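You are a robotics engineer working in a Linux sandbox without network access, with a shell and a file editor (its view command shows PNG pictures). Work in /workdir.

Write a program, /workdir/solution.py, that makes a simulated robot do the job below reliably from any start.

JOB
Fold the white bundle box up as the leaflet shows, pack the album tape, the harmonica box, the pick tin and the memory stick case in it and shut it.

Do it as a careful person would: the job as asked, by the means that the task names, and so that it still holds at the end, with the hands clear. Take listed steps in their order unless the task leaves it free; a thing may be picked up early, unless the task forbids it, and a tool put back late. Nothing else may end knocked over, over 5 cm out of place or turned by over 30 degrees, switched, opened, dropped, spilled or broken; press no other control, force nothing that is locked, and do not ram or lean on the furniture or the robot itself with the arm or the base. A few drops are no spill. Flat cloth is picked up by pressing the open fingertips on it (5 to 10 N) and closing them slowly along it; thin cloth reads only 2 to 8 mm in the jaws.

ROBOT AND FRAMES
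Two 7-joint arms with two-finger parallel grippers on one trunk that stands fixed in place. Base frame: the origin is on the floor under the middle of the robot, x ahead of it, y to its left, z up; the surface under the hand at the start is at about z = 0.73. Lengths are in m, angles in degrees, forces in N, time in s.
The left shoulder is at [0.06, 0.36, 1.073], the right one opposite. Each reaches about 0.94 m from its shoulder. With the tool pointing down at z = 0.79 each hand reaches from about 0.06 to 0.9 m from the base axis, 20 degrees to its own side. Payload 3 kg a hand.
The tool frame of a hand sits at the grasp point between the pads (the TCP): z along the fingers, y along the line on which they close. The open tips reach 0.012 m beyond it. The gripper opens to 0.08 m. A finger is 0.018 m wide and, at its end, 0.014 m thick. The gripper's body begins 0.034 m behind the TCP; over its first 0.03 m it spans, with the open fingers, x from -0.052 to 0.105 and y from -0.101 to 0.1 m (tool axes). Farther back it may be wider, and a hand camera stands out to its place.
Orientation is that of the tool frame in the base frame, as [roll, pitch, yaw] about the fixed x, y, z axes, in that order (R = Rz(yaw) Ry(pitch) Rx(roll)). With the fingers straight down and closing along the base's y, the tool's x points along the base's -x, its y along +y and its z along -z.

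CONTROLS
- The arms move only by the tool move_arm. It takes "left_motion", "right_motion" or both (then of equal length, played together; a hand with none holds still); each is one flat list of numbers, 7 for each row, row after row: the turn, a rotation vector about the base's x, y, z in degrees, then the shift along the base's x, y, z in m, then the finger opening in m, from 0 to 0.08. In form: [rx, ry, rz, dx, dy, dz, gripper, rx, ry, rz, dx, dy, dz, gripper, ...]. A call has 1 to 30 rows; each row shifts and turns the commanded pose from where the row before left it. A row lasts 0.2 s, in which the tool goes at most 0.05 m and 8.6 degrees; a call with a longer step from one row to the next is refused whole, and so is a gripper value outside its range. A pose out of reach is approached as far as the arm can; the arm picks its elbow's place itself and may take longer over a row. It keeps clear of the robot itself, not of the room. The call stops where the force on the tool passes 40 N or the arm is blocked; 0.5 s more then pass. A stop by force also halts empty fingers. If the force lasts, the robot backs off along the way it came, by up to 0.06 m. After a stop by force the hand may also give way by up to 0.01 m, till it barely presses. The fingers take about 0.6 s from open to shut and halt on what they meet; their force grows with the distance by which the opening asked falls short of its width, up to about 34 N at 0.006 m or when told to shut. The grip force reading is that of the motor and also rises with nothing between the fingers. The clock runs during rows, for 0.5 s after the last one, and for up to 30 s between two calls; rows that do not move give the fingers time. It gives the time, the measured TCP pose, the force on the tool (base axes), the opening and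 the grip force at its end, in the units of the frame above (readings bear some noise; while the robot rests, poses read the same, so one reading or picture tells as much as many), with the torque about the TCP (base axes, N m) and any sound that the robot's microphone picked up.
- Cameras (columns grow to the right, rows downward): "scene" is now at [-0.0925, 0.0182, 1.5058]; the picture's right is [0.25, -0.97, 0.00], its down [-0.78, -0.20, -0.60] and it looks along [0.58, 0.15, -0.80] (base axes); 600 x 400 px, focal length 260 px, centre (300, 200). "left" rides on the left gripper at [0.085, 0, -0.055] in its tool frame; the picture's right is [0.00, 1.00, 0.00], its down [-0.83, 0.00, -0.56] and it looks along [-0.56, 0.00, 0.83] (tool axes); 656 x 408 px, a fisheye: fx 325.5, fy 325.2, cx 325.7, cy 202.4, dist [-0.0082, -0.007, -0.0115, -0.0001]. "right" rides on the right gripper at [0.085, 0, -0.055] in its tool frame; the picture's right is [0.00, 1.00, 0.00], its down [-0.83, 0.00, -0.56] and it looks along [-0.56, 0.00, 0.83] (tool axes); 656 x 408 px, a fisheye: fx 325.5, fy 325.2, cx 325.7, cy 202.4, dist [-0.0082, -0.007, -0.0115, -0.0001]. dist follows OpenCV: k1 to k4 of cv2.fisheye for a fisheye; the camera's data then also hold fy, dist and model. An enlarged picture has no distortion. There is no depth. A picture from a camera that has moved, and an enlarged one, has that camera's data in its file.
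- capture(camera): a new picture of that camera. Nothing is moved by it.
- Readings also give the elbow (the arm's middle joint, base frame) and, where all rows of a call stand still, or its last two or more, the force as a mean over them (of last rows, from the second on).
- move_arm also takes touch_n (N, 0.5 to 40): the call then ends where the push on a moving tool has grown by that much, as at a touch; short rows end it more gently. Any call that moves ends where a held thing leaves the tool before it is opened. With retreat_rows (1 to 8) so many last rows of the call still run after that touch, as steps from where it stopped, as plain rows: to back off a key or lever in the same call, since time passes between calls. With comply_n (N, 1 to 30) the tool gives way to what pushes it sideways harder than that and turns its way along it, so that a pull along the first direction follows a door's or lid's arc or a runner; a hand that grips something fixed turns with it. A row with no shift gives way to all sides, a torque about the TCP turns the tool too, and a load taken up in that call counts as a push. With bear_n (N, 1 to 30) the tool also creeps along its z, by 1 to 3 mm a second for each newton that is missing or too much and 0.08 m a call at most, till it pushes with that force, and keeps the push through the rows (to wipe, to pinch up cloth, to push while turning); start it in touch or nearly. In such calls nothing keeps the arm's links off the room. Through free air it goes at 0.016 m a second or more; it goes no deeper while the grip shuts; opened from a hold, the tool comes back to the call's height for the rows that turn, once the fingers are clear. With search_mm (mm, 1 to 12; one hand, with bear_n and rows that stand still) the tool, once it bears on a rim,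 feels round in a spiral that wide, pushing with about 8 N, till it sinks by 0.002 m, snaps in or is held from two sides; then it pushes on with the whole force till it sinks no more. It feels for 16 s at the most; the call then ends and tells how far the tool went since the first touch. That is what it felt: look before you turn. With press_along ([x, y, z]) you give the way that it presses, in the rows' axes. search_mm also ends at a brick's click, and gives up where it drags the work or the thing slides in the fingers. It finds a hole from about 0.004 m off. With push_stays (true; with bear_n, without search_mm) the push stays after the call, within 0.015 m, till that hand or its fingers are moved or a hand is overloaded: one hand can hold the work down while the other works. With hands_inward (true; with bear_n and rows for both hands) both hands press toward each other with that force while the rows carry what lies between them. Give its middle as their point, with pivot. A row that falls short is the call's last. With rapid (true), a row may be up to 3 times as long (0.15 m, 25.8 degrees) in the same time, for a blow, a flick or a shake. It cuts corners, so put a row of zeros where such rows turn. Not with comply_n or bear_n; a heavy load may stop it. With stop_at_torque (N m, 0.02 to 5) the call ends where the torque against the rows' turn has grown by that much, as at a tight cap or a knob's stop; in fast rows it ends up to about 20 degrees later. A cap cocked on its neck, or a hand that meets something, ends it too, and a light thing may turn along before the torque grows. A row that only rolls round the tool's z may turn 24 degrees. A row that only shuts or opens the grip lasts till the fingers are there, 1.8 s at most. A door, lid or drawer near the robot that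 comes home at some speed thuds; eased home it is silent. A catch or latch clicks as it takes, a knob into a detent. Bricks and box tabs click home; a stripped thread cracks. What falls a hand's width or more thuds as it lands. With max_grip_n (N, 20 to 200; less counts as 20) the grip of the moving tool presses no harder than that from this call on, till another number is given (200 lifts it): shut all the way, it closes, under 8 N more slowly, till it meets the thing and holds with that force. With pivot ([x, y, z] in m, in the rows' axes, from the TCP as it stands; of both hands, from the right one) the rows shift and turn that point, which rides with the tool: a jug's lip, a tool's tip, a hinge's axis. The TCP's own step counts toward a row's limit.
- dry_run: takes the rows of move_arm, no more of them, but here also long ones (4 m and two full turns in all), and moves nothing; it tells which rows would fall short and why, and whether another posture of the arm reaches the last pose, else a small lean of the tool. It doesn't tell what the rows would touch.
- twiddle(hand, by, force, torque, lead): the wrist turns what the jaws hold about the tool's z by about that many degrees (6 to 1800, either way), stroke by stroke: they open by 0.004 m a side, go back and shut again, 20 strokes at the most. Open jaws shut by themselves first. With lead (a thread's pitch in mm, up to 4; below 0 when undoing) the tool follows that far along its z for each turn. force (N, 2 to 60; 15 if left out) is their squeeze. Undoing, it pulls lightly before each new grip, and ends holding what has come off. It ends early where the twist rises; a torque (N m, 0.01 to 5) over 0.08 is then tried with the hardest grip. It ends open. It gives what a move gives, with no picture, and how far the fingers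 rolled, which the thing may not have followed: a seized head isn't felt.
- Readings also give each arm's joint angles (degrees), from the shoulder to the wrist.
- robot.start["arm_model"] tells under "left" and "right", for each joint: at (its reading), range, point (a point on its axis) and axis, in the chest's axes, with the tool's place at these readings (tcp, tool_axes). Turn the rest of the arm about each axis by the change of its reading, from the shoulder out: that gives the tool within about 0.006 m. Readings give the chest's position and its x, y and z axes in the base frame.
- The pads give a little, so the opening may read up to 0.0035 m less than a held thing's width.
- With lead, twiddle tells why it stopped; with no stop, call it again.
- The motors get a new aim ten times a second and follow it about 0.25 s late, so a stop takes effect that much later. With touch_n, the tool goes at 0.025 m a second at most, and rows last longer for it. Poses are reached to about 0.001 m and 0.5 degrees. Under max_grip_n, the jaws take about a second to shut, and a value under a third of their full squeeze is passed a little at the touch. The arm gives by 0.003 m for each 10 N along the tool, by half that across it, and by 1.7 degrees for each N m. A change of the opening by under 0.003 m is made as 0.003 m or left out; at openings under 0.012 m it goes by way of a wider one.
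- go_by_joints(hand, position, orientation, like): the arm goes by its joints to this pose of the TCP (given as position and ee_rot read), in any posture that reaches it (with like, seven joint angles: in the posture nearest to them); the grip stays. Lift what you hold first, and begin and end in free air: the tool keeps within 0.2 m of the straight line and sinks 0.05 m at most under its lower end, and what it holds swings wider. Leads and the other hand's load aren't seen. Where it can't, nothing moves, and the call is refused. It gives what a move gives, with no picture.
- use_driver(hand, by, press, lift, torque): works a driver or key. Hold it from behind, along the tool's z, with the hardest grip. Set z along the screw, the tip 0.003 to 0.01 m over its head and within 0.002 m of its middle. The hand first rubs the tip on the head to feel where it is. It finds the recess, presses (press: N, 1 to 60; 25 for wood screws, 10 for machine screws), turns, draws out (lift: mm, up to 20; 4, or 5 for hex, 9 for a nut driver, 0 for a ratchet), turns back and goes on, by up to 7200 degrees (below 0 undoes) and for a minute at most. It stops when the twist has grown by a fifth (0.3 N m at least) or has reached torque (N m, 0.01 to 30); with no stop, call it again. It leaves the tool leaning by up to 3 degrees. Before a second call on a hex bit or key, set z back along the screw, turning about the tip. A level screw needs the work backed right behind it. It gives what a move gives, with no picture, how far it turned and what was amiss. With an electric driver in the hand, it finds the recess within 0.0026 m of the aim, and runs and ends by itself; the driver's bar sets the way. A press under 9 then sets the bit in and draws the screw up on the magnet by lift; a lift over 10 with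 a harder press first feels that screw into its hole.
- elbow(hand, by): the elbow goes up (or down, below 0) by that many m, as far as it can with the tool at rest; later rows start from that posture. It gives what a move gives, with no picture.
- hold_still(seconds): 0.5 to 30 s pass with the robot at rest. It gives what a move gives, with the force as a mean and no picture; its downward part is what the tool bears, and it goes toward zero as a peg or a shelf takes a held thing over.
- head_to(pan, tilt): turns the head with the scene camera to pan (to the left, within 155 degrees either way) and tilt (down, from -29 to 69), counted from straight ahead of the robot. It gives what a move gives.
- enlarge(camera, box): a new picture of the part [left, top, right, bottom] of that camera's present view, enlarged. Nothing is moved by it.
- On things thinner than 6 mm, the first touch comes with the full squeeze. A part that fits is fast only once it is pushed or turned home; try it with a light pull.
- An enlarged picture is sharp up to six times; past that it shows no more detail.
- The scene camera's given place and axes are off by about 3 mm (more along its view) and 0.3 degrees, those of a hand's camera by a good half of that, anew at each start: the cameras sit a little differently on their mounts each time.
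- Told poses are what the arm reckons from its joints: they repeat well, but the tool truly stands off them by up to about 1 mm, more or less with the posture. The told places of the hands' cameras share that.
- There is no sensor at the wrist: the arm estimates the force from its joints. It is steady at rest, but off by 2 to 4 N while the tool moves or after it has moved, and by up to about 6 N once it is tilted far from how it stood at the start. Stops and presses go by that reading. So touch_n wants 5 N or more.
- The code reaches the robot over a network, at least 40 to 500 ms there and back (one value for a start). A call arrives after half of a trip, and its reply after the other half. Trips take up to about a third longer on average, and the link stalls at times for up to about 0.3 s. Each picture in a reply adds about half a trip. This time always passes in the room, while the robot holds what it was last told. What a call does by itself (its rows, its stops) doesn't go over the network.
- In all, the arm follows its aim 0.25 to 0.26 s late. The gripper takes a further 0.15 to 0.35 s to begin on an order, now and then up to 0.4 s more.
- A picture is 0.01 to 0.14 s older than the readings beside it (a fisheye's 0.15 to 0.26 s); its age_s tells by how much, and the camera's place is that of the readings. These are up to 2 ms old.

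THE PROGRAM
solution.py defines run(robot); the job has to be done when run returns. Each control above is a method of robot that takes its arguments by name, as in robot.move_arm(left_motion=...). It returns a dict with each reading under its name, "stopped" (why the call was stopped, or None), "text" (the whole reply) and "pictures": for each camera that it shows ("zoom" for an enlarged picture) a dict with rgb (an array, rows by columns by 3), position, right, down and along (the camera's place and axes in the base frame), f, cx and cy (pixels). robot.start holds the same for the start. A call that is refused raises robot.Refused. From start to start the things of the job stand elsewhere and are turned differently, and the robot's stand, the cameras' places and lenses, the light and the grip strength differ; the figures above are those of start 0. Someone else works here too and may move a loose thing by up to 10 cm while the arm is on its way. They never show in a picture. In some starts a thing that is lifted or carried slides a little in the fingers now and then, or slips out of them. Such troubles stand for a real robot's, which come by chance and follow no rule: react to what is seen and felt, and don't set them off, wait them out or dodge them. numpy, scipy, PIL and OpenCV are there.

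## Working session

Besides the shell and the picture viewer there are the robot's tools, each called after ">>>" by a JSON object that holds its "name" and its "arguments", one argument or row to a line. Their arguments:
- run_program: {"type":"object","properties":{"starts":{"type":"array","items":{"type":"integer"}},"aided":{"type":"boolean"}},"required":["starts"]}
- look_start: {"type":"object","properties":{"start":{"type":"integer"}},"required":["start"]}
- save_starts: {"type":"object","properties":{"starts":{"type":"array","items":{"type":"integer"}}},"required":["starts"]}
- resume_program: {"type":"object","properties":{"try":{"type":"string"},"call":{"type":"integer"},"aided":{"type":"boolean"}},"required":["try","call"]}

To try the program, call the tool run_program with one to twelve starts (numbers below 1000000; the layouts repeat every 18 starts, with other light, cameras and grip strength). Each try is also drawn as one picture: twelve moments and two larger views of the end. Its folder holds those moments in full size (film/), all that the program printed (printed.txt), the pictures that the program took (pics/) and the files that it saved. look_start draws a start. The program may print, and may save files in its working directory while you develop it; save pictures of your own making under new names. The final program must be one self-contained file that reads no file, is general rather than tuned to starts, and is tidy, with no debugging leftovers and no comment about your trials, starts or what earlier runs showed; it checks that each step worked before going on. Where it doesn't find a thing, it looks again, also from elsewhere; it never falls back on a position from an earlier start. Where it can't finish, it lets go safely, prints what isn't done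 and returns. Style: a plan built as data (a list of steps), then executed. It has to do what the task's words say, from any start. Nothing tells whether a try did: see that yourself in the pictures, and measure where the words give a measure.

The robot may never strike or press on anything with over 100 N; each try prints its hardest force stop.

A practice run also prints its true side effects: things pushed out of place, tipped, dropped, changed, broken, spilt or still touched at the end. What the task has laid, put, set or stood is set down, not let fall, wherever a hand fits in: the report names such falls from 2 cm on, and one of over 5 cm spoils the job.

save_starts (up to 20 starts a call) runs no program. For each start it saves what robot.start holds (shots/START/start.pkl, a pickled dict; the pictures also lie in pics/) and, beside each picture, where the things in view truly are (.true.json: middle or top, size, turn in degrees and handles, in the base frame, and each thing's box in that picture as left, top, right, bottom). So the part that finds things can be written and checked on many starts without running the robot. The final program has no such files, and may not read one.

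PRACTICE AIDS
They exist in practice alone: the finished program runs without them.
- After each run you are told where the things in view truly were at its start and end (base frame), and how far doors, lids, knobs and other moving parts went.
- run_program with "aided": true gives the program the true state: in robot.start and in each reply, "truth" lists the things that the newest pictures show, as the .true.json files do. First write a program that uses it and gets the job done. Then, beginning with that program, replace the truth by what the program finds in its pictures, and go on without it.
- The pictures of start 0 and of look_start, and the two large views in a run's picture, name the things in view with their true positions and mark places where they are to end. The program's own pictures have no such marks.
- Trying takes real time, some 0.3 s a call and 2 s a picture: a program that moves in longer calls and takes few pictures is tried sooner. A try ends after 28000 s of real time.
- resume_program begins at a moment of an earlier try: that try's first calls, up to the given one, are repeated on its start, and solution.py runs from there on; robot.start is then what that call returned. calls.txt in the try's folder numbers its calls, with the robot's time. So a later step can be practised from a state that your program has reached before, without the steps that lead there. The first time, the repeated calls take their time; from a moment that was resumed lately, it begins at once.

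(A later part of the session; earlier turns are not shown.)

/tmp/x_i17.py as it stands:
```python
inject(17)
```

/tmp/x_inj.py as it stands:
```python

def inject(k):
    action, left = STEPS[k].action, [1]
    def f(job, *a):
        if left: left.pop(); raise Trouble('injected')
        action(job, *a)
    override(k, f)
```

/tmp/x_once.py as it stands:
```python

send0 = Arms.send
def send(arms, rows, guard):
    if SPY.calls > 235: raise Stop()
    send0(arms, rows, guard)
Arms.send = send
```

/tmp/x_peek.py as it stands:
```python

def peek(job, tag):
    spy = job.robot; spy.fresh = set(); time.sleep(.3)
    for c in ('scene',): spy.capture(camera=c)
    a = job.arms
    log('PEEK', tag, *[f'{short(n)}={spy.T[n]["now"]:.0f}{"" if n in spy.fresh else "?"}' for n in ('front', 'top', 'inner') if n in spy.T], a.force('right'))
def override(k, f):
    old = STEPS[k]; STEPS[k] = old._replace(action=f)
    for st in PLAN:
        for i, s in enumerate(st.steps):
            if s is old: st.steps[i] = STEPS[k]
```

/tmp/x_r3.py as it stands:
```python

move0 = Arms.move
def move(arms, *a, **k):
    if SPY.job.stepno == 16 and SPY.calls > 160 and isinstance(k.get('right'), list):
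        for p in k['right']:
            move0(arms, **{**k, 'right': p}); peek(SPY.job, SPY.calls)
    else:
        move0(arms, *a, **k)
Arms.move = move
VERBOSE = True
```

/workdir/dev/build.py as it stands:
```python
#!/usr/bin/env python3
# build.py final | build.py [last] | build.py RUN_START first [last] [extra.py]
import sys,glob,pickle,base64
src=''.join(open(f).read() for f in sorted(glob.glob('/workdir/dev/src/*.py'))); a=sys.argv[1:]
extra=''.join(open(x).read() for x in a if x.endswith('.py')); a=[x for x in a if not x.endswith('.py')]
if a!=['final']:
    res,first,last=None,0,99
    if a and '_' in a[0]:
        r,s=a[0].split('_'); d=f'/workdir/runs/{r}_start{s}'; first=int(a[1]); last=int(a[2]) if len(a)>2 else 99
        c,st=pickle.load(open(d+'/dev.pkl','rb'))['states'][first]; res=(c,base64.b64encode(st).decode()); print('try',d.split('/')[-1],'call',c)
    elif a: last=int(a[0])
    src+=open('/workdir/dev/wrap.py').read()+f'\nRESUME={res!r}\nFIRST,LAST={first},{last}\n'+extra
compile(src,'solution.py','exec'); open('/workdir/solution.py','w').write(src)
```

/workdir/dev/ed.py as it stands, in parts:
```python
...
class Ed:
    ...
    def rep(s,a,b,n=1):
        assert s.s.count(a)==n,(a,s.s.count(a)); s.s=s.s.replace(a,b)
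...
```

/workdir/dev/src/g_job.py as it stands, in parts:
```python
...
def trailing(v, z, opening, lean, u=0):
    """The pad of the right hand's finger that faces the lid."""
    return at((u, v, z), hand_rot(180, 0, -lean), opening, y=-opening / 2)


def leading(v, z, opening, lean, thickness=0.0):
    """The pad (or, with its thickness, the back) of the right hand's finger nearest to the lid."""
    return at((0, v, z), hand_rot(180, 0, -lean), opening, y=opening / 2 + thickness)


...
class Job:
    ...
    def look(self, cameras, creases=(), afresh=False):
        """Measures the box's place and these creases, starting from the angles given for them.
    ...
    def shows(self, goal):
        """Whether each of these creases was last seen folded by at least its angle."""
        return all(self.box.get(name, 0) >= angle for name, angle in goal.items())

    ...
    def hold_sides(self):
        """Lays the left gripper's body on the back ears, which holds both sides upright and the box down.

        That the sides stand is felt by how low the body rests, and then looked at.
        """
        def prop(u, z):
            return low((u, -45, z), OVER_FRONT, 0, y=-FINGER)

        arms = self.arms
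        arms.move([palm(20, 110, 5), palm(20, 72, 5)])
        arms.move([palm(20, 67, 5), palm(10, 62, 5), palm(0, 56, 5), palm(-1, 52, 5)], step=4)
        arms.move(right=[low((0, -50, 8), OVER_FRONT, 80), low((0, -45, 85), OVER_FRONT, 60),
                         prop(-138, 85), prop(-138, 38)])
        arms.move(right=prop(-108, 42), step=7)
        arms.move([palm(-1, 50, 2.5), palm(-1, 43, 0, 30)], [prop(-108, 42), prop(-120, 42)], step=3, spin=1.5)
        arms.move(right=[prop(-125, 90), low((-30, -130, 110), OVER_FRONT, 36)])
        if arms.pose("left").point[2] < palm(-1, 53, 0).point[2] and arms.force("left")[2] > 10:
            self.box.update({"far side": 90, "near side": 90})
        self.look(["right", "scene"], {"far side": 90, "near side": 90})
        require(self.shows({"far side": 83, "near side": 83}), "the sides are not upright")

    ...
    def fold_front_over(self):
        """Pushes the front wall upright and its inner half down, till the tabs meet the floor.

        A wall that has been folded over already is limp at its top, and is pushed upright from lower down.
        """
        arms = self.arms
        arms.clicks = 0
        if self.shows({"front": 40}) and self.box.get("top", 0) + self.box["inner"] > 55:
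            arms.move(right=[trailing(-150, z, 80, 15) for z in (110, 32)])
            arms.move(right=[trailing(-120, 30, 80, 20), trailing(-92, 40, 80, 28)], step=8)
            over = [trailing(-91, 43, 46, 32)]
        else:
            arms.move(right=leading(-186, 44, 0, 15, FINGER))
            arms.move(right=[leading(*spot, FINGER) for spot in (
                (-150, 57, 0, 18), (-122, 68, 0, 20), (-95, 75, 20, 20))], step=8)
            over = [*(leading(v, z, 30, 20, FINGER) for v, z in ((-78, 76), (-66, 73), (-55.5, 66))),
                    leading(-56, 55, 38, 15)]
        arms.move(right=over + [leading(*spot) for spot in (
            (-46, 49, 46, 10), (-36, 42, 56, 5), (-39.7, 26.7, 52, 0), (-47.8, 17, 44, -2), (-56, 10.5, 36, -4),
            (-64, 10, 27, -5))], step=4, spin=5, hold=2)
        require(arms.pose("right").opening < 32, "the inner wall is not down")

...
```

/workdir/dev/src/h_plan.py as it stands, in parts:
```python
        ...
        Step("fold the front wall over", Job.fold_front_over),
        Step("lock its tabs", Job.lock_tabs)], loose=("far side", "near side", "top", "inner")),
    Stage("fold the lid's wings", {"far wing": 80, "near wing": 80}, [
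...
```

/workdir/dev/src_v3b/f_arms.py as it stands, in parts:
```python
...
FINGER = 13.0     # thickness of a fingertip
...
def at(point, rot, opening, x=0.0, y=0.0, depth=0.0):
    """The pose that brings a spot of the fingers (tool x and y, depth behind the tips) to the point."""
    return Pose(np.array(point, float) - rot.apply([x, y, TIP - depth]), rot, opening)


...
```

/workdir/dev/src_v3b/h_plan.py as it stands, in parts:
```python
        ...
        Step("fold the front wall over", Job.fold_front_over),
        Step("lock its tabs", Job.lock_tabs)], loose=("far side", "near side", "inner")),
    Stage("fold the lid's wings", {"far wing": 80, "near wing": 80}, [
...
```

```bash
cd /workdir/runs/145_start228; grep -n "" log.txt | sed -n 30,130p | cut -c1-200
```

```text
30:== 9 hold the floor down (call 157)
31:   158 move t307.6 l p[145.1  26.4 123. ] f[-1.6  2.1  1.3] g76.5/0 r p[-120.4 -119.7  112.3] f[0.3 1.  1.8] g60.3/0 
32:   159 move t309.0 l p[ 80.6 139.  132.8] f[-0.2  0.4  2.6] g60.5/0 r p[-120.5 -119.6  112.4] f[1.6 1.2 0.2] g60.3/0 
33:   160 go_b t311.8 l p[ 39.8 132.6 133.6] f[ 0.4 -0.4  2. ] g60.5/0 r p[-120.5 -119.4  112.4] f[0.5 1.3 0.7] g60.3/0 
34:   161 move t313.3 l p[ 40.2 132.5 134.5] f[ 1.6 -0.3  2. ] g36.5/0 r p[-120.5 -119.6  112.4] f[0.5 1.4 0.9] g60.3/0 
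35:   162 go_b t316.5 l p[ 40.2 132.6 134.5] f[2.7 0.4 3.2] g36.5/0 r p[  0.2 -82.1 123.5] f[ 0.1 -1.   3. ] g60.3/0 
36:   163 move t317.8 l p[ 40.1 132.5 134.5] f[2.8 0.4 3.2] g36.5/0 r p[  0.7 -83.1 124.6] f[ 1.9 -1.2  1.9] g80.0/0 
37:   LOOK n227-0 d0.3 1s 166 err 0.7 -0.4 yaw 2.9/3 (nfe 94/89) (top 36/57) (inner 57/34)
38:   167 move t320.7 l p[ 40.2 131.6 134.6] f[ 1.3 -0.4  2.8] g36.5/0 r p[  0.7 -51.6  27.3] f[-1.4  0.2  8.9] g80.0/0 
39:   168 move t322.1 l p[ 40.3 131.7 134.5] f[ 1.3 -0.8  2.9] g36.5/0 r p[  0.5 -53.   16.8] f[ 3.2 -0.8  2.3] g80.0/0 stopped in row 4 (right hand): the force on the tool passed its limit at 40 N (t
40:   169 move t323.4 l p[ 40.1 131.5 134.7] f[ 1.4 -1.   2.9] g36.5/0 r p[  1.1 -52.1  16.6] f[-0.7 -5.2 16.6] g80.0/0 
41:== 10 fold the near back ear (call 169)
42:== 11 fold the far back ear (call 169)
43:== 12 hold the sides upright (call 169)
44:   170 move t325.0 l p[17.3 81.4 39.2] f[-0.4  0.7  0.3] g9.6/0 r p[  1.1 -52.   16.6] f[-0.4 -4.7 16.4] g80.0/0 
45:   171 move t327.6 l p[-3.5 81.5 21.9] f[-2.1  1.2 10.2] g9.6/0 r p[  1.1 -51.9  16.6] f[ 0.3 -4.2 15.9] g80.0/0 
46:   172 move t330.4 l p[-3.  81.7 21.7] f[-2.1  0.2 10.9] g9.6/0 r p[-151.4  -47.1   52.2] f[0.3 1.1 2.1] g0.0/34 
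47:   173 move t332.1 l p[-2.9 82.1 21.7] f[-1.6  0.9 10.1] g9.6/0 r p[-121.3  -47.7   55.7] f[-0.7  0.   0.4] g0.0/34 
48:   174 move t333.9 l p[-0.8 82.1 16.8] f[-4.2  3.4 21.6] g29.8/0 r p[-133.7  -47.6   56.1] f[-0.4 -1.1  0.8] g0.0/34 
49:   175 move t335.7 l p[-0.7 82.  16.7] f[-4.1  4.1 21.3] g29.8/0 r p[ -31.1 -132.6  124. ] f[-1.3 -1.5 -0.3] g36.0/0 
50:   LOOK n87-4 d0.8 2s 177 err 0.7 -13.6 yaw 2.8/3 ns=90~15/89 fs=90~1/90 (front 52/41) (top 36/57) (inner 57/34)
51:== 13 fold the near front ear (call 177)
52:== 14 fold the far front ear (call 177)
53:== 15 raise the front wall (call 177)
54:== 16 fold the front wall over (call 177)
55:   178 move t340.9 l p[-4.6 97.4 16.7] f[-2.9  2.7 20.1] g29.9/0 r p[  -1.1 -114.5  132.6] f[ 0.1 -0.7  1.3] g80.0/0 
56:PEEK 178 front=41 top=57 inner=34 [ 0.1 -0.7  1.3]
57:   180 move t342.6 l p[-4.6 97.4 16.7] f[-3.2  3.1 20.7] g29.9/0 r p[  -1.  -113.8   54.8] f[-0.7  0.3  3.3] g80.0/0 
58:PEEK 180 front=41 top=57 inner=34 [-0.7  0.3  3.3]
59:   182 move t344.5 l p[-4.5 97.3 16.7] f[-3.2  3.6 20.8] g29.9/0 r p[ -0.3 -86.3  56. ] f[ 0.8 -0.9  1.2] g80.0/0 
60:PEEK 182 front=41 top=57 inner=34 [ 0.8 -0.9  1.2]
61:   184 move t346.3 l p[-4.5 97.3 16.7] f[-3.2  3.6 20.9] g29.9/0 r p[ -1.1 -61.9  70.3] f[ 1.5 -1.   1.2] g80.0/0 
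62:PEEK 184 front=67 top=57 inner=34 [ 1.5 -1.   1.2]
63:   186 move t348.8 l p[-4.2 97.6 16.4] f[-1.5  2.2 21.4] g30.1/0 r p[ -0.4 -79.8  65.1] f[-1.  -4.8  0.2] g52.2/34 
64:PEEK 186 front=58 top=37 inner=68 [-1.  -4.8  0.2]
65:   188 move t351.8 l p[-4.2 97.6 16.4] f[-1.7  2.1 21.4] g30.1/0 r p[ -0.3 -69.5  57.9] f[1.3 1.6 2.1] g51.0/25 
66:PEEK 188 front=66 top=44 inner=76 [1.3 1.6 2.1]
67:   190 move t353.7 l p[-4.2 97.6 16.4] f[-1.8  2.3 21.5] g30.1/0 r p[ -1.1 -64.6  52.3] f[ 3.1 -3.2  1.4] g55.8/0 
68:PEEK 190 front=69 top=46 inner=41 [ 3.1 -3.2  1.4]
69:   192 move t355.9 l p[-4.2 97.6 16.4] f[-1.5  1.9 21.3] g30.1/0 r p[ -1.1 -64.7  39.5] f[ 0.8 -2.3  2.9] g52.0/0 
70:PEEK 192 front=69 top=49 inner=41 [ 0.8 -2.3  2.9]
71:   194 move t357.9 l p[-4.1 97.6 16.4] f[-1.5  2.2 21.3] g30.1/0 r p[ -0.7 -68.3  30.5] f[0.4 1.3 2.4] g44.2/0 
72:PEEK 194 front=66 top=61 inner=42 [0.4 1.3 2.4]
73:   196 move t359.8 l p[-4.1 97.6 16.4] f[-1.5  2.2 21.3] g30.1/0 r p[ -0.9 -72.1  25. ] f[0.9 1.5 4.2] g36.2/0 
74:PEEK 196 front=64 top=66 inner=46 [0.9 1.5 4.2]
75:   198 move t361.5 l p[-4.1 97.6 16.4] f[-1.4  2.4 21.1] g30.1/0 r p[ -0.5 -77.8  23.1] f[ 0.9 -3.3  2.8] g30.4/17 
76:PEEK 198 front=58 top=58 inner=61 [ 0.9 -3.3  2.8]
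77:== 17 lock its tabs (call 199)
78:   200 move t363.4 l p[-3.2 99.6 16.6] f[-0.5  7.2 20.9] g30.1/0 r p[  1.1 -78.3  22.6] f[ -2.4 -12.7   4.4] g26.9/38 
79:   201 move t365.2 l p[-3.2 99.9 16.6] f[-1.2  8.  21.5] g30.1/0 r p[  1.1 -81.4  23.2] f[ -0.3 -10.7  -1.3] g26.9/38 
80:   202 move t366.8 l p[ -3.4 100.2  16.7] f[-0.7  8.8 20.8] g30.1/0 r p[  0.8 -83.1  25.4] f[-1.6 -8.4  0.1] g26.9/38 
81:   203 move t368.6 l p[ -3.4 100.4  16.7] f[-0.9  9.4 20.8] g30.1/0 r p[  1.  -85.   27.4] f[  3.4 -11.    0.3] g26.9/38 
82:   204 move t370.4 l p[ -3.4 100.4  16.7] f[-0.7  9.2 20.5] g30.1/0 r p[  0.9 -82.9  25.7] f[  0.1 -10.9   0.2] g26.9/38 
83:   205 move t372.0 l p[ -3.4 100.5  16.7] f[-0.7  9.5 20.6] g30.1/0 r p[  0.8 -80.8  24.1] f[  0.  -11.3   3.1] g26.9/38 
84:   206 move t373.4 l p[ -3.4 100.5  16.7] f[-0.1  9.1 20.4] g30.2/0 r p[  1.2 -79.2  24.1] f[ -0.1 -10.    3.4] g26.9/37 
85:   207 move t375.2 l p[ -3.3 100.4  16.7] f[-0.6  8.9 20.6] g30.2/0 r p[ -0.9 -75.9  21.8] f[-0.6 -3.7  0.8] g30.2/10 
86:   208 move t376.6 l p[ -3.3 100.3  16.7] f[-0.4  9.  20.4] g30.2/0 r p[ -0.8 -75.1  21.2] f[-1.1 -4.6  3. ] g30.1/9 
87:   209 move t378.0 l p[ -3.3 100.3  16.7] f[ 0.   8.8 20.5] g30.2/0 r p[ -0.7 -75.8  21.6] f[ 1.1 -8.2  2. ] g27.0/34 
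88:   210 move t379.8 l p[ -3.2 100.3  16.7] f[ 0.2  8.8 19.6] g30.2/0 r p[ -0.4 -78.6  23.8] f[-1.1 -8.2  0.3] g26.9/43 
89:   211 move t381.4 l p[ -3.2 100.3  16.7] f[-1.2  9.2 21.3] g30.2/0 r p[ -0.1 -80.7  25.3] f[ 1.3 -7.1  0.4] g26.9/43 
90:   212 move t383.2 l p[ -3.2 100.3  16.7] f[-0.2  8.8 20.8] g30.2/0 r p[ -0.2 -82.9  27.5] f[-0.9 -7.2  0. ] g26.9/42 
91:   213 move t385.1 l p[ -3.2 100.3  16.7] f[-0.2  8.8 20.4] g30.2/0 r p[ -0.1 -80.6  25.5] f[ 1.1 -7.2  0.8] g26.9/43 
92:   214 move t386.8 l p[ -3.2 100.3  16.7] f[ 0.2  9.  20.4] g30.2/0 r p[ -0.2 -78.4  24. ] f[ 0.4 -7.9  0.9] g26.9/42 
93:   215 move t388.2 l p[ -3.2 100.2  16.7] f[ 0.9  8.3 19.7] g30.2/0 r p[ -0.2 -77.2  23.3] f[ 1.3 -7.3  3.2] g26.9/42 
94:   216 move t389.9 l p[ -3.2 100.   16.7] f[ 0.   8.2 20.5] g30.2/0 r p[ -0.5 -76.   21.8] f[ 1.3 -4.7  1.6] g30.2/10 
95:   217 move t391.4 l p[ -3.2 100.   16.7] f[ 0.3  8.3 20.2] g30.2/0 r p[ -0.4 -75.1  21.2] f[-0.5 -7.3  4.1] g30.1/9 
96:   218 move t392.8 l p[ -3.1 100.   16.7] f[ 0.   8.3 20.5] g30.2/0 r p[ -0.1 -75.9  21.7] f[-1.1 -8.7  1.3] g27.0/34 
97:   219 move t394.6 l p[ -3.1 100.1  16.7] f[-0.6  8.4 21.2] g30.2/0 r p[ -0.1 -78.4  24.5] f[ 0.6 -6.8  0.5] g26.9/43 
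98:   220 move t396.2 l p[ -3.1 100.   16.7] f[-0.1  8.1 20.8] g30.2/0 r p[  0.2 -80.5  26.2] f[ 0.5 -5.8  1.3] g26.9/43 
99:   221 move t398.0 l p[ -3.1 100.   16.7] f[-0.1  8.4 20.5] g30.2/0 r p[  0.  -82.7  27.1] f[ 0.1 -8.6  2.2] g26.9/43 
100:   222 move t399.9 l p[ -3.1 100.   16.7] f[ 0.5  8.3 19.9] g30.2/0 r p[  0.1 -80.7  26.5] f[ 0.4 -6.8  1.9] g27.0/43 
101:   223 move t401.5 l p[ -3.1 100.   16.7] f[ 0.1  8.1 20.4] g30.2/0 r p[  0.  -78.5  24.7] f[ 0.5 -6.7  2.9] g26.9/42 
102:   224 move t402.9 l p[ -3.1 100.   16.7] f[ 0.6  8.  20.2] g30.2/0 r p[  0.  -76.8  23.4] f[-2.9 -6.   1.4] g26.9/42 
103:   225 move t404.6 l p[-3.1 99.9 16.7] f[ 0.2  7.8 20.5] g30.2/0 r p[ -0.2 -75.2  21.7] f[ 0.6 -5.4  3.5] g30.2/9 
104:   226 move t406.0 l p[-3.1 99.9 16.7] f[ 0.3  7.8 20.3] g30.2/0 r p[  0.  -74.9  21.3] f[-1.2 -7.6  5.6] g30.2/10 
105:   227 move t407.4 l p[-3.1 99.9 16.7] f[ 0.3  7.7 20.3] g30.2/0 r p[ -0.1 -75.4  22.3] f[-2.2 -8.9  1.1] g27.0/34 
106:   228 move t409.2 l p[-3.1 99.8 16.7] f[ 0.2  7.9 20.9] g30.2/0 r p[ -0.1 -78.5  24.4] f[ 1.6 -6.6  2.3] g26.9/43 
107:   229 move t410.9 l p[-3.1 99.8 16.7] f[-0.   7.9 20.8] g30.2/0 r p[ -0.1 -80.5  26.5] f[ 2.7 -5.9  1.6] g26.9/42 
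108:   230 move t412.6 l p[-3.2 99.9 16.7] f[-0.7  8.2 20.9] g30.2/0 r p[ -0.1 -82.5  27.5] f[ 1.2 -7.8 -0.2] g27.0/43 
109:   231 move t414.5 l p[-3.2 99.9 16.7] f[-0.1  8.1 20.3] g30.2/0 r p[ -0.2 -80.5  25.5] f[-1.7 -8.   1.5] g27.0/42 
110:   232 move t416.1 l p[-3.2 99.9 16.7] f[-0.2  8.1 20.4] g30.2/0 r p[  0.1 -78.4  24.7] f[-0.5 -6.4  0.6] g27.0/43 
111:   233 move t417.5 l p[-3.1 99.9 16.7] f[ 0.7  7.8 19.9] g30.2/0 r p[  0.1 -76.5  23.6] f[-1.3 -6.5  1.7] g27.0/42 
112:   234 move t419.2 l p[-3.1 99.8 16.7] f[ 0.1  7.8 20.5] g30.2/0 r p[ -0.2 -75.4  21.9] f[-0.3 -5.9  3.6] g30.4/10 
113:   235 move t420.6 l p[-3.1 99.8 16.7] f[ 0.2  7.8 20.3] g30.2/0 r p[ -0.2 -73.9  21.4] f[-0.8 -6.4  4.9] g30.2/9 
114:   236 move t422.0 l p[-3.1 99.8 16.7] f[-0.   7.8 20.4] g30.2/0 r p[  0.1 -74.8  21.9] f[-0.1 -7.   1.2] g27.0/42 
```

```bash
cd /workdir/dev; export OMP_NUM_THREADS=1; python3 - <<'EOF'
from ed import Ed
with Ed('g_') as e:
    e.rep('''        if self.shows({"front": 40}) and self.box.get("top", 0) + self.box["inner"] > 55:
''', '''        if self.shows({"front": 40, "inner": 55}):
''')
    e.rep('''        That the sides stand is felt by how low the body rests, and then looked at.
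''', '''        That the sides stand is felt by how low the body rests, and then looked at. From here the box's place
        is told by the front wall, and so only while that lies flat.
''')
    e.rep('''        self.look(["right", "scene"], {"far side": 90, "near side": 90})
''', '''        (self.check if self.shows({"front": 10}) else self.look)(["right", "scene"], {"far side": 90, "near side": 90})
''')
with Ed('h_') as e:
    e.rep('''loose=("far side", "near side", "top", "inner"))''', '''loose=("far side", "near side", "inner"))''')
EOF
sed -i 's/> 235/> 290/' /tmp/x_once.py
python3 build.py 138_228 15 17 /tmp/x_peek.py /tmp/x_r3.py /tmp/x_inj.py /tmp/x_i17.py /tmp/x_once.py
```

```text
try 138_start228 call 130
```

>>> {"name": "resume_program", "arguments": {
  "try": "138_start228",
  "call": 130,
  "aided": true
}}

```text
start 228: the program ran to its end; ended at 555 s after 166 calls; force stops 3, the hardest at 40 N; side effects: bundle is still touched; bundle back is still touched; bundle right back ear is still touched; bundle left back ear is still touched; picture: runs/146_start228/film.png
truly, at the start (base frame, m): white bundle box middle [0.576, 0.251, 0.731], turned 30.0 degrees; album tape middle [0.553, -0.226, 0.773], turned -174.0 degrees; white bundle box inside top [0.575, 0.253, 0.733], turned 30.0 degrees; harmonica box middle [0.543, -0.136, 0.751], turned -174.0 degrees; pick tin middle [0.585, -0.047, 0.748], turned -174.0 degrees; memory stick case middle [0.49, -0.056, 0.747], turned -174.0 degrees; bundle goods board middle [0.543, -0.131, 0.742], turned -174.0 degrees; white bundle box left back ear middle [0.406, 0.282, 0.731], turned to 0.0 degrees (shut 90.0, open 0.0); white bundle box back wall middle [0.52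, 0.348, 0.731], turned to -0.0 degrees (shut 90.0, open 0.0); white bundle box left side middle [0.461, 0.185, 0.731], turned to 0.0 degrees (shut 90.0, open 0.0); white bundle box left lid wing middle [0.359, 0.383, 0.731], turned to 0.0 degrees (shut 90.0, open 0.0); white bundle box lid middle [0.467, 0.441, 0.731], turned to -0.0 degrees (shut 90.0, open 0.0); white bundle box right back ear middle [0.635, 0.414, 0.731], turned to 0.0 degrees (shut 90.0, open 0.0); white bundle box left front ear middle [0.518, 0.088, 0.731], turned to -0.0 degrees (shut 90.0, open 0.0); white bundle box front wall middle [0.632, 0.154, 0.731], turned to -0.0 degrees (shut 90.0, open 0.0); white bundle box right side middle [0.69, 0.317, 0.731], turned to 0.0 degrees (shut 90.0, open 0.0)
truly, at the end (base frame, m): white bundle box middle [0.54, 0.274, 0.731], turned 4.0 degrees; album tape middle [0.553, -0.226, 0.773], turned -174.0 degrees; white bundle box inside top [0.54, 0.276, 0.733], turned 4.0 degrees; harmonica box middle [0.543, -0.136, 0.751], turned -174.0 degrees; pick tin middle [0.585, -0.047, 0.748], turned -174.0 degrees; memory stick case middle [0.49, -0.056, 0.747], turned -174.0 degrees; white bundle box back wall middle [0.533, 0.386, 0.731], turned to 0.1 degrees (shut 90.0, open 0.0); white bundle box inner wall middle [0.547, 0.167, 0.794], turned to 78.9 degrees (shut 90.0, open 0.0); white bundle box left back ear middle [0.457, 0.354, 0.756], turned to 85.5 degrees (shut 90.0, open 0.0); white bundle box right back ear middle [0.612, 0.364, 0.757], turned to 87.0 degrees (shut 90.0, open 0.0); white bundle box wall top middle [0.548, 0.152, 0.773], turned to 3.5 degrees (shut 90.0, open 0.0); white bundle box front wall middle [0.547, 0.171, 0.751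], turned to 49.1 degrees (shut 90.0, open 0.0); white bundle box left front ear middle [0.469, 0.186, 0.756], turned to 89.9 degrees (shut 90.0, open 0.0); white bundle box left side middle [0.434, 0.267, 0.757], turned to 91.6 degrees (shut 90.0, open 0.0); white bundle box right side middle [0.646, 0.281, 0.757], turned to 90.5 degrees (shut 90.0, open 0.0); white bundle box lid middle [0.526, 0.493, 0.732], turned to -0.1 degrees (shut 90.0, open 0.0)
truly, parts that move: white bundle box left back ear turns from 90 (shut) to 0 (open) degrees: 0 at the start, 0 to 90.3 on the way, 85.5 at the end; white bundle box back wall turns from 90 (shut) to 0 (open) degrees: -0 at the start, -0 to 9 on the way, 0.1 at the end; white bundle box left side turns from 90 (shut) to 0 (open) degrees: 0 at the start, 0 to 91.8 on the way, 91.6 at the end; white bundle box left lid wing turns from 90 (shut) to 0 (open) degrees: 0 at the start, 0 to 0 on the way, 0 at the end; white bundle box lid turns from 90 (shut) to 0 (open) degrees: -0 at the start, -0.3 to -0 on the way, -0.1 at the end; white bundle box right back ear turns from 90 (shut) to 0 (open) degrees: 0 at the start, 0 to 92.3 on the way, 87 at the end; white bundle box left front ear turns from 90 (shut) to 0 (open) degrees: -0 at the start, -0 to 108.2 on the way, 89.9 at the end; white bundle box front wall turns from 90 (shut) to 0 (open) degrees: -0 at the start, -0.1 to 91.1 on the way, 49.1 at the end
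15 236 err -0.9 -1.9 yaw 2.8/3 (nbe 83/87) front=33~1/32 (top 0/6) inner=12~3/9
16 250 
17 TROUBLE at call 142
 ! fold the ears in and lock the front wall over them: injected
9 312 err 0.5 -1.2 yaw 2.9/3 (nfe 94/90) (front 55/51) (top 0/53) (inner 81/28)
10 312 
11 312 
12 324 err 1.2 -7.1 yaw 2.9/3 ns=90~15/90 fs=91~1/90 (nfe 94/90) (front 55/45) (top 0/52) (inner 81/28)
13 324 
14 324 
15 324 
 ! fold the front wall over: the inner wall is not down
16 TROUBLE at call 194
 ! fold the ears in and lock the front wall over them: stopped in row 2 (left hand): the force on the tool passed its limit at 40 N
9 415 err 0.7 -1.1 yaw 3.3/4 (front 55/50) (top 0/42) (inner 107/68)
10 415 
11 415 
12 428 err 1.3 -5.5 yaw 3.4/4 ns=90~15/91 fs=91~1/91 (front 55/47) (top 0/42) (inner 107/68)
13 428 
14 428 
15 428 
 ! fold the front wall over: the inner wall is not down
16 TROUBLE at call 265
 ! fold the ears in and lock the front wall over them: stopped in row 3 (right hand): the force on the tool passed its limit at 40 N
9 540 err 0.5 -1.4 yaw 3.5/4 (ffe 49/89) (inner 84/80)
10 540 
11 540 
12 553 err 1.1 -1.7 yaw 3.7/4 ns=90~15/92 fs=91~1/90 (inner 84/79)
13 553 
END ns=92 fs=90 nfe=90 ffe=89 nbe=86 fbe=87 front=49 top=4 inner=79 back=0 lid=-0 fw=0 flap=0
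```

```bash
cd /workdir/runs/146_start228; grep -n "" log.txt | sed -n 31,150p | cut -c1-200 | grep -v "go_b"
```

```text
31:   LOOK n219-0 d0.4 1s 160 err 0.5 -1.2 yaw 2.9/3 (nfe 94/90) (front 55/51) (top 0/53) (inner 81/28)
32:   161 move t310.3 l p[ 39.1 132.1 134.3] f[-0.  -0.5  1.3] g36.2/0 r p[ -0.4 -52.6  23.9] f[2.4 0.5 1.6] g80.0/0 
33:   162 move t311.7 l p[ 39.2 132.  134.3] f[-0.5 -0.5  1.6] g36.2/0 r p[  0.2 -52.8  16.6] f[-1.9 -5.3 14.3] g80.0/0 
34:== 10 fold the near back ear (call 162)
35:== 11 fold the far back ear (call 162)
36:== 12 hold the sides upright (call 162)
37:   163 move t313.3 l p[16.1 81.3 38.7] f[-1.1 -1.3  3. ] g9.1/0 r p[  0.4 -52.7  16.6] f[-1.7 -4.7 14.7] g80.0/0 
38:   164 move t315.9 l p[-3.5 81.9 21.6] f[0.3 0.4 9.8] g9.1/0 r p[  0.5 -52.6  16.6] f[-0.8 -4.7 14.1] g80.0/0 
39:   165 move t318.8 l p[-3.3 82.  21.5] f[-0.3  0.1  9.8] g9.1/0 r p[-151.6  -48.    51. ] f[ 0.7 -0.1  1.6] g0.0/33 
40:   166 move t320.4 l p[-3.3 82.2 21.5] f[0.  0.5 9.5] g9.1/0 r p[-122.   -48.4   55.9] f[ 0.3 -2.1  2.5] g0.0/34 
41:   167 move t322.2 l p[-1.4 82.4 16.5] f[-4.8 -0.4 25.7] g29.4/0 r p[-133.8  -48.8   56. ] f[ 1.6 -0.9  0.5] g0.0/33 
42:   168 move t324.0 l p[-1.3 82.4 16.4] f[-4.6  0.4 25.1] g29.4/0 r p[ -31.8 -132.4  123.7] f[-0.2  0.8  2.6] g36.0/0 
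43:   LOOK n80-0 d0.8 2s 170 err 1.2 -7.1 yaw 2.9/3 ns=90~15/90 fs=91~1/90 (nfe 94/90) (front 55/45) (top 0/52) (inner 81/28)
44:== 13 fold the near front ear (call 170)
45:== 14 fold the far front ear (call 170)
46:== 15 raise the front wall (call 170)
47:== 16 fold the front wall over (call 170)
48:   171 move t329.5 l p[-1.2 82.4 16.4] f[-4.4 -0.7 26. ] g29.6/0 r p[  -1.4 -115.3  131.9] f[0.7 1.2 0.5] g80.0/0 
49:PEEK 171 front=45 top=52 inner=28 [0.7 1.2 0.5]
50:   173 move t331.2 l p[-1.1 82.5 16.4] f[-4.7  0.1 26. ] g29.6/0 r p[  -1.1 -115.9   54.1] f[ 0.6 -0.   1.1] g80.0/0 
51:PEEK 173 front=45 top=52 inner=28 [ 0.6 -0.   1.1]
52:   175 move t333.0 l p[-1.1 82.5 16.4] f[-4.2  0.  25.4] g29.6/0 r p[ -1.6 -87.8  55.8] f[ 0.7 -0.3  0. ] g80.0/0 
53:PEEK 175 front=45 top=52 inner=28 [ 0.7 -0.3  0. ]
54:   177 move t334.9 l p[-1.1 82.5 16.4] f[-4.4  0.7 25.1] g29.6/0 r p[ -1.6 -64.8  70.3] f[ 1.3 -1.7  1.6] g80.0/0 
55:PEEK 177 front=79 top=52 inner=28 [ 1.3 -1.7  1.6]
56:   179 move t337.4 l p[-1.  82.6 16.4] f[-3.8  0.4 24.8] g29.6/0 r p[ -1.4 -79.6  66.2] f[1.1 0.1 1.4] g45.8/1 
57:PEEK 179 front=82 top=56 inner=28 [1.1 0.1 1.4]
58:   181 move t339.8 l p[-0.9 82.6 16.4] f[-4.7  2.3 23.3] g29.6/0 r p[ -1.4 -71.5  57.8] f[ 0.5 -2.   0.5] g45.6/0 
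59:PEEK 181 front=83 top=72 inner=35 [ 0.5 -2.   0.5]
60:   183 move t341.7 l p[-0.9 82.6 16.4] f[-4.5  2.3 23.1] g29.6/0 r p[ -1.1 -66.1  52.3] f[-1.2 -1.1  2.2] g56.0/1 
61:PEEK 183 front=82 top=69 inner=34 [-1.2 -1.1  2.2]
62:   185 move t345.2 l p[-0.7 82.5 17.6] f[-0.3  1.   5. ] g29.9/0 r p[ -1.4 -67.4  39.6] f[ 1.1 -2.2  1.4] g52.6/6 stopped in row 6 (right hand): the held thing left the tool; the commanded pose is 
63:   186 move t346.4 l p[ 0.2 82.8 16.3] f[-4.5  1.9 26.3] g29.8/0 r p[ -1.  -65.6  40. ] f[-1.8 -2.6  0.9] g53.0/6 
64:PEEK 186 front=81 top=68 inner=49 [-1.8 -2.6  0.9]
65:   188 move t348.5 l p[ 0.3 82.9 16.3] f[-3.6  2.1 25.3] g29.8/0 r p[ -0.3 -68.4  35.1] f[-1.9 -4.3  7.9] g47.4/19 
66:PEEK 188 front=80 top=48 inner=80 [-1.9 -4.3  7.9]
67:   190 move t350.3 l p[ 0.4 82.8 16.3] f[-4.4  1.9 25.7] g29.8/0 r p[ -0.4 -68.6  29. ] f[0.5 6.2 5.7] g40.5/23 
68:PEEK 190 front=84 top=25 inner=111 [0.5 6.2 5.7]
69:   192 move t352.0 l p[ 0.6 80.8 16.4] f[-2.2 -2.9 27.1] g29.8/0 r p[ -1.1 -71.4  23.7] f[ 2.6 10.5  1.5] g34.7/38 
70:PEEK 192 front=88 top=11 inner=130 [ 2.6 10.5  1.5]
71: !! fold the front wall over: the inner wall is not down
72:   194 move t353.4 l p[-0.2 72.8 19.3] f[0.4 1.4 8.3] g29.9/0 r p[ -1.3 -76.5  38.4] f[ 2.6 -2.6  3.2] g53.8/0 stopped in row 2 (left hand): the force on the tool passed its limit at 40 N (the read
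73: @ ['take_step:1544', 'fold_front_over:1146', 'move:1724', 'move:655'] stopped in row 2 (left hand): the force on the tool passed its limit at 40 N
74: !! fold the ears in and lock the front wall over them: stopped in row 2 (left hand): the force on the tool passed its limit at 40 N
75:   195 move t356.7 l p[ 1.1 83.6 17.1] f[-3.6 -2.6 28.6] g29.9/0 r p[ -4.5 -71.3 187.5] f[ 2.6 -2.3  2.2] g63.8/0 
76:   196 move t360.3 l p[  2.3  95.2 187.7] f[0.1 0.1 1.4] g39.8/0 r p[ -4.1 -71.4 187. ] f[1.7 1.  2.7] g63.8/0 
78:   198 move t364.8 l p[ 70.  249.8 250.2] f[-0.9  1.9  0.9] g59.8/0 r p[ -4.1 -71.2 187.1] f[-0.3  0.5  2. ] g63.8/0 
80:   200 move t367.5 l p[ 70.  250.1 250.1] f[-0.9  0.8  2.2] g59.8/0 r p[ -30.  -129.9  209.5] f[0.9 1.1 0.1] g59.8/0 
81:   LOOK n404-1 d0.4 33s 203 err 0.6 -1.2 yaw 3.4/4 ns=83~1/83 fs=79~1/80 nfe=94~10/90 ffe=92~14/89 nbe=81~4/? fbe=78~1/? front=55~0/50 (top 0/42) inner=107~1/68
82:== 9 hold the floor down (call 203)
83:   204 move t400.5 l p[145.3  28.  123.1] f[-1.6  0.8  2.9] g75.8/0 r p[-120.2 -119.9  112.5] f[ 1.7 -0.6  2.3] g59.8/0 
84:   205 move t401.9 l p[ 80.  140.2 132.5] f[-0.2  0.5  0.6] g59.8/0 r p[-119.8 -120.1  112.1] f[ 1.1 -0.4  1.5] g59.8/0 
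86:   207 move t406.0 l p[ 40.  132.7 133.9] f[-0.2 -0.7  2.9] g35.8/0 r p[-119.7 -120.1  112.3] f[3.  0.  2.1] g59.8/0 
88:   209 move t410.6 l p[ 40.  132.7 133.9] f[-0.5  1.2  3.1] g35.8/0 r p[ -0.4 -82.7 124.3] f[1.4 0.  2.9] g79.8/0 
89:   LOOK n209-0 d0.4 1s 212 err 0.7 -1.1 yaw 3.3/4 (front 55/50) (top 0/42) (inner 107/68)
90:   213 move t413.4 l p[ 39.6 132.7 134. ] f[0.  0.7 3. ] g35.8/0 r p[ -0.1 -50.7  28.7] f[-0.1  1.7 10.3] g79.8/0 
91:   214 move t414.8 l p[ 39.3 132.8 134.6] f[0.1 1.1 3.3] g35.8/0 r p[  0.2 -49.9  24.1] f[-5.6 -3.8 28.1] g79.8/0 
92:== 10 fold the near back ear (call 214)
93:== 11 fold the far back ear (call 214)
94:== 12 hold the sides upright (call 214)
95:   215 move t416.4 l p[16.3 81.9 38.6] f[1.  0.4 3.7] g9.9/0 r p[ -0.  -49.5  23.9] f[-4.4 -0.9 28.9] g79.8/0 
96:   216 move t419.1 l p[-2.6 82.4 22.7] f[ 1.8 -0.5  9. ] g9.9/0 r p[  0.1 -49.3  23.8] f[-3.6  0.4 27.7] g79.8/0 
97:   217 move t422.0 l p[-3.7 82.5 21.8] f[-1.5 -1.1 11.6] g9.9/0 r p[-151.8  -47.1   52.1] f[ 1.5 -0.7  2. ] g0.0/33 
98:   218 move t423.6 l p[-3.7 82.6 21.8] f[-1.1 -0.9 11.1] g9.9/0 r p[-121.4  -48.1   55.2] f[ 2.6 -0.1  2.3] g0.0/33 
99:   219 move t425.4 l p[-1.  83.2 17. ] f[-4.9  3.6 21.1] g29.8/0 r p[-133.3  -47.8   56.4] f[ 0.6 -0.2  1.2] g0.0/34 
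100:   220 move t428.0 l p[-0.7 83.1 16.9] f[-5.5  3.7 21.7] g29.8/0 r p[ -29.9 -132.6  124.2] f[-0.6 -1.1  2.3] g36.2/0 
101:   LOOK n89-0 d0.8 1s 222 err 1.3 -5.5 yaw 3.4/4 ns=90~15/91 fs=91~1/91 (front 55/47) (top 0/42) (inner 107/68)
102:== 13 fold the near front ear (call 222)
103:== 14 fold the far front ear (call 222)
104:== 15 raise the front wall (call 222)
105:== 16 fold the front wall over (call 222)
106:   223 move t433.7 l p[-0.5 82.8 16.8] f[-4.5  3.2 21.1] g29.8/0 r p[  -0.6 -115.7  132.8] f[0.6 0.7 1.5] g79.8/0 
107:PEEK 223 front=47 top=42 inner=68 [0.6 0.7 1.5]
108:   225 move t435.3 l p[-0.5 82.8 16.8] f[-5.2  2.9 22.9] g29.8/0 r p[  -0.3 -115.9   55.4] f[-0.4  0.9  1. ] g79.8/0 
109:PEEK 225 front=46 top=42 inner=68 [-0.4  0.9  1. ]
110:   227 move t437.2 l p[-0.4 82.8 16.8] f[-4.   2.6 20.9] g29.9/0 r p[ -0.5 -87.1  55.7] f[2.5 0.7 3.1] g79.8/0 
111:PEEK 227 front=46 top=42 inner=68 [2.5 0.7 3.1]
112:   229 move t439.1 l p[-0.4 82.8 16.8] f[-4.2  3.  21.4] g29.9/0 r p[ -0.3 -63.9  70.7] f[ 1.1 -2.4  0.9] g80.0/0 
113:PEEK 229 front=81 top=42 inner=68 [ 1.1 -2.4  0.9]
114:   231 move t441.5 l p[-0.3 82.8 16.8] f[-3.9  3.  20.9] g29.9/0 r p[ -0.7 -79.7  66.9] f[-0.3 -1.4  0.1] g46.1/1 
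115:PEEK 231 front=82 top=42 inner=68 [-0.3 -1.4  0.1]
116:   233 move t444.0 l p[-0.3 82.9 16.8] f[-3.2  2.7 20.6] g29.9/0 r p[ -0.9 -71.7  58.1] f[ 1.1 -2.7  2.3] g46.1/1 
117:PEEK 233 front=82 top=43 inner=69 [ 1.1 -2.7  2.3]
118:   235 move t445.8 l p[-0.2 82.9 16.8] f[-3.4  3.1 20.8] g29.9/0 r p[ -0.1 -66.8  54.2] f[ 3.  -3.4  2.9] g56.3/1 
119:PEEK 235 front=82 top=42 inner=68 [ 3.  -3.4  2.9]
120:   237 move t448.1 l p[-0.2 82.9 16.8] f[-2.8  3.1 20.2] g30.1/0 r p[ -0.4 -66.   46.6] f[-0.2 -3.2 12.6] g50.7/4 
121:PEEK 237 front=86 top=40 inner=78 [-0.2 -3.2 12.6]
122:   239 move t450.2 l p[-0.1 82.9 16.8] f[-2.1  3.1 19.6] g30.1/0 r p[ -0.1 -67.3  45.6] f[-5.5 -5.6 25.9] g47.0/19 
123:PEEK 239 front=86 top=19 inner=102 [-5.5 -5.6 25.9]
124:   241 move t452.0 l p[-0.1 82.9 16.8] f[-1.1  3.3 18.9] g30.1/0 r p[ -0.1 -70.5  44.6] f[-7.9 -7.1 36.1] g43.2/39 
125:PEEK 241 front=85 top=-8 inner=133 [-7.9 -7.1 36.1]
126:   243 move t453.7 l p[-0.  83.  16.8] f[-1.3  3.3 19.1] g30.1/0 r p[  0.2 -71.3  44.3] f[-5.9  0.5 34.8] g43.0/38 
127:PEEK 243 front=84 top=-8 inner=134 [-5.9  0.5 34.8]
128: !! fold the front wall over: the inner wall is not down
129:   245 move t456.5 l p[-0.1 79.6 16.7] f[-1.3 -6.  23.2] g30.4/0 r p[   0.  -114.6  133.3] f[1.2 2.1 1.3] g80.0/0 
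130:PEEK 245 front=51 top=10 inner=76 [1.2 2.1 1.3]
131:   247 move t458.3 l p[-0.1 79.9 16.7] f[-0.5 -5.7 22.5] g30.4/0 r p[  -0.6 -114.9   54.4] f[ 1.8 -0.6  0.3] g80.0/0 
132:PEEK 247 front=51 top=10 inner=76 [ 1.8 -0.6  0.3]
133:   249 move t460.2 l p[ 0.  80.1 16.7] f[-1.1 -5.7 23.3] g30.4/0 r p[  0.1 -86.9  55.5] f[ 1.  -0.6  1.2] g80.0/0 
134:PEEK 249 front=54 top=11 inner=76 [ 1.  -0.6  1.2]
135:   251 move t462.1 l p[ 0.2 80.7 16.6] f[-1.3 -3.2 23.1] g30.4/0 r p[ -0.2 -63.4  71.1] f[-1.2 -2.1  2. ] g80.0/0 
136:PEEK 251 front=90 top=12 inner=76 [-1.2 -2.1  2. ]
137:   253 move t464.5 l p[ 0.5 84.2 16.6] f[-1.1  2.8 20.1] g30.4/0 r p[ -0.3 -78.3  66.5] f[ 0.5 -3.6  1.2] g46.1/1 
138:PEEK 253 front=86 top=14 inner=76 [ 0.5 -3.6  1.2]
139:   255 move t466.9 l p[ 0.5 84.2 16.6] f[-0.5  2.  19.7] g30.4/1 r p[ -0.5 -70.4  57.7] f[-1.1 -2.7  1.9] g46.1/1 
140:PEEK 255 front=88 top=26 inner=82 [-1.1 -2.7  1.9]
141:   257 move t468.8 l p[ 0.5 84.2 16.6] f[-0.8  2.2 19.9] g30.4/0 r p[  0.2 -65.   53.5] f[ 0.9 -3.7  1.7] g56.3/1 
142:PEEK 257 front=87 top=22 inner=76 [ 0.9 -3.7  1.7]
143:   259 move t470.7 l p[ 0.9 84.1 18.2] f[1.3 0.4 6.6] g30.2/0 r p[ -0.7 -65.9  47.7] f[ 1.4 -1.7  1.2] g50.9/4 stopped in row 4 (right hand): the held thing left the tool; the commanded pose is no
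144:   260 move t472.3 l p[ 0.9 83.7 16.6] f[-2.2  3.  25.5] g30.4/0 r p[ -0.3 -64.1  46.9] f[-5.6 -4.2 14. ] g50.9/4 
145:PEEK 260 front=85 top=20 inner=87 [-5.6 -4.2 14. ]
146:   262 move t474.4 l p[ 0.9 83.7 16.6] f[-1.2  3.2 24.6] g30.4/0 r p[ -0.2 -66.2  45.7] f[-9.4 -5.6 27.3] g47.5/20 
147:PEEK 262 front=84 top=0 inner=111 [-9.4 -5.6 27.3]
148:   264 move t476.1 l p[ 2.4 84.2 17.4] f[0.9 0.4 6.6] g30.2/0 r p[  0.6 -70.2  43.9] f[-1.3 -1.   5.5] g44.6/41 stopped in row 4 (right hand): the force on the tool passed its limit at 40 N (the r
149:   265 move t477.6 l p[ 3.2 84.4 17.2] f[1.2 0.7 6.3] g30.4/0 r p[  1.1 -69.7  44.1] f[-0.3 -1.7  6.4] g44.2/39 stopped in row 3 (right hand): the force on the tool passed its limit at 40 N (the r
150: @ ['take_step:1544', 'fold_front_over:1155', 'move:1724', 'move:655'] stopped in row 3 (right hand): the force on the tool passed its limit at 40 N
```

```bash
cd /workdir/dev; export OMP_NUM_THREADS=1; python3 - <<'EOF'
from ed import Ed
with Ed('g_') as e:
    e.rep('''            arms.move(right=[trailing(-120, 30, 80, 20), trailing(-92, 40, 80, 28)], step=8)
            over = [trailing(-91, 43, 46, 32)]
''', '''            arms.move(right=[trailing(-120, 30, 80, 20), trailing(-88, 40, 80, 28)], step=8)
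            path = [trailing(-88, 43, 42, 34), leading(-49, 45, 39, 8), leading(-51, 34, 37, 3), leading(-55, 22, 34, 0)]
''')
    e.rep('''            over = [*(leading(v, z, 30, 20, FINGER) for v, z in ((-78, 76), (-66, 73), (-55.5, 66))),
                    leading(-56, 55, 38, 15)]
        arms.move(right=over + [leading(*spot) for spot in (
            (-46, 49, 46, 10), (-36, 42, 56, 5), (-39.7, 26.7, 52, 0), (-47.8, 17, 44, -2), (-56, 10.5, 36, -4),
            (-64, 10, 27, -5))], step=4, spin=5, hold=2)
''', '''            path = [leading(v, z, 30, 20, FINGER) for v, z in ((-78, 76), (-66, 73), (-55.5, 66))]
            path += [leading(*spot) for spot in ((-56, 55, 38, 15), (-46, 49, 46, 10), (-36, 42, 56, 5),
                                                 (-39.7, 26.7, 52, 0), (-47.8, 17, 44, -2), (-56, 10.5, 36, -4))]
        arms.move(right=[*path, leading(-64, 10, 27, -5)], step=4, spin=5, hold=2)
''')
EOF
sed -i 's/> 290/> 250/' /tmp/x_once.py
python3 build.py 138_228 15 17 /tmp/x_peek.py /tmp/x_r3.py /tmp/x_inj.py /tmp/x_i17.py /tmp/x_once.py
```

```text
try 138_start228 call 130
```

>>> {"name": "resume_program", "arguments": {
  "try": "138_start228",
  "call": 130,
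  "aided": true
}}

```text
start 228: the program ran to its end; ended at 375 s after 77 calls; force stops 0; side effects: none; picture: runs/147_start228/film.png
truly, at the start (base frame, m): white bundle box middle [0.576, 0.251, 0.731], turned 30.0 degrees; album tape middle [0.553, -0.226, 0.773], turned -174.0 degrees; white bundle box inside top [0.575, 0.253, 0.733], turned 30.0 degrees; harmonica box middle [0.543, -0.136, 0.751], turned -174.0 degrees; pick tin middle [0.585, -0.047, 0.748], turned -174.0 degrees; memory stick case middle [0.49, -0.056, 0.747], turned -174.0 degrees; bundle goods board middle [0.543, -0.131, 0.742], turned -174.0 degrees; white bundle box left back ear middle [0.406, 0.282, 0.731], turned to 0.0 degrees (shut 90.0, open 0.0); white bundle box back wall middle [0.52, 0.348, 0.731], turned to -0.0 degrees (shut 90.0, open 0.0); white bundle box left side middle [0.461, 0.185, 0.731], turned to 0.0 degrees (shut 90.0, open 0.0); white bundle box left lid wing middle [0.359, 0.383, 0.731], turned to 0.0 degrees (shut 90.0, open 0.0); white bundle box lid middle [0.467, 0.441, 0.731], turned to -0.0 degrees (shut 90.0, open 0.0); white bundle box right back ear middle [0.635, 0.414, 0.731], turned to 0.0 degrees (shut 90.0, open 0.0); white bundle box left front ear middle [0.518, 0.088, 0.731], turned to -0.0 degrees (shut 90.0, open 0.0); white bundle box front wall middle [0.632, 0.154, 0.731], turned to -0.0 degrees (shut 90.0, open 0.0); white bundle box right side middle [0.69, 0.317, 0.731], turned to 0.0 degrees (shut 90.0, open 0.0)
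truly, at the end (base frame, m): white bundle box middle [0.534, 0.265, 0.731], turned 3.0 degrees; album tape middle [0.553, -0.226, 0.773], turned -174.0 degrees; white bundle box inside top [0.534, 0.267, 0.733], turned 3.0 degrees; harmonica box middle [0.543, -0.136, 0.751], turned -174.0 degrees; pick tin middle [0.585, -0.047, 0.748], turned -174.0 degrees; memory stick case middle [0.49, -0.056, 0.747], turned -174.0 degrees; white bundle box left side middle [0.428, 0.259, 0.757], turned to 90.3 degrees (shut 90.0, open 0.0); white bundle box left front ear middle [0.462, 0.177, 0.757], turned to 89.6 degrees (shut 90.0, open 0.0); white bundle box wall top middle [0.539, 0.182, 0.783], turned to 90.3 degrees (shut 90.0, open 0.0); white bundle box left back ear middle [0.451, 0.346, 0.757], turned to 84.8 degrees (shut 90.0, open 0.0); white bundle box right back ear middle [0.607, 0.355, 0.757], turned to 86.3 degrees (shut 90.0, open 0.0); white bundle box inner wall middle [0.539, 0.186, 0.757], turned to 88.9 degrees (shut 90.0, open 0.0); white bundle box front wall middle [0.539, 0.179, 0.757], turned to 89.4 degrees (shut 90.0, open 0.0); white bundle box back wall middle [0.527, 0.377, 0.732], turned to 0.0 degrees (shut 90.0, open 0.0); white bundle box lid middle [0.521, 0.484, 0.732], turned to -0.0 degrees (shut 90.0, open 0.0); white bundle box right lid wing middle [0.642, 0.495, 0.732], turned to 0.2 degrees (shut 90.0, open 0.0)
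truly, parts that move: white bundle box left back ear turns from 90 (shut) to 0 (open) degrees: 0 at the start, 0 to 87.3 on the way, 84.8 at the end; white bundle box back wall turns from 90 (shut) to 0 (open) degrees: -0 at the start, -0 to 1.5 on the way, 0 at the end; white bundle box left side turns from 90 (shut) to 0 (open) degrees: 0 at the start, 0 to 91 on the way, 90.3 at the end; white bundle box left lid wing turns from 90 (shut) to 0 (open) degrees: 0 at the start, 0 to 0 on the way, 0 at the end; white bundle box lid turns from 90 (shut) to 0 (open) degrees: -0 at the start, -0.4 to -0 on the way, -0 at the end; white bundle box right back ear turns from 90 (shut) to 0 (open) degrees: 0 at the start, 0 to 89.3 on the way, 86.3 at the end; white bundle box left front ear turns from 90 (shut) to 0 (open) degrees: -0 at the start, -0 to 106.3 on the way, 89.6 at the end; white bundle box front wall turns from 90 (shut) to 0 (open) degrees: -0 at the start, -0.1 to 91.1 on the way, 89.4 at the end
15 237 err -0.5 -1.7 yaw 2.8/3 (nbe 83/87) front=33~1/32 (top 0/6) inner=12~3/8
16 251 
17 TROUBLE at call 143
 ! fold the ears in and lock the front wall over them: injected
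9 313 err 0.5 -1.8 yaw 3.2/3 (nfe 94/89) (front 56/51) (top 0/51) (inner 90/41)
10 313 
11 313 
12 325 err 1.2 -14.2 yaw 3.3/4 ns=90~15/90 fs=91~1/91 (nfe 94/89) (front 56/40) (top 0/51) (inner 90/41)
13 325 
14 325 
15 325 
16 347 
17 373 err 0.9 -0.7 yaw 3.4/3 front=88~1/89
END ns=90 fs=90 nfe=90 ffe=90 nbe=85 fbe=86 front=89 top=90 inner=89 back=0 lid=-0 fw=0 flap=0
```

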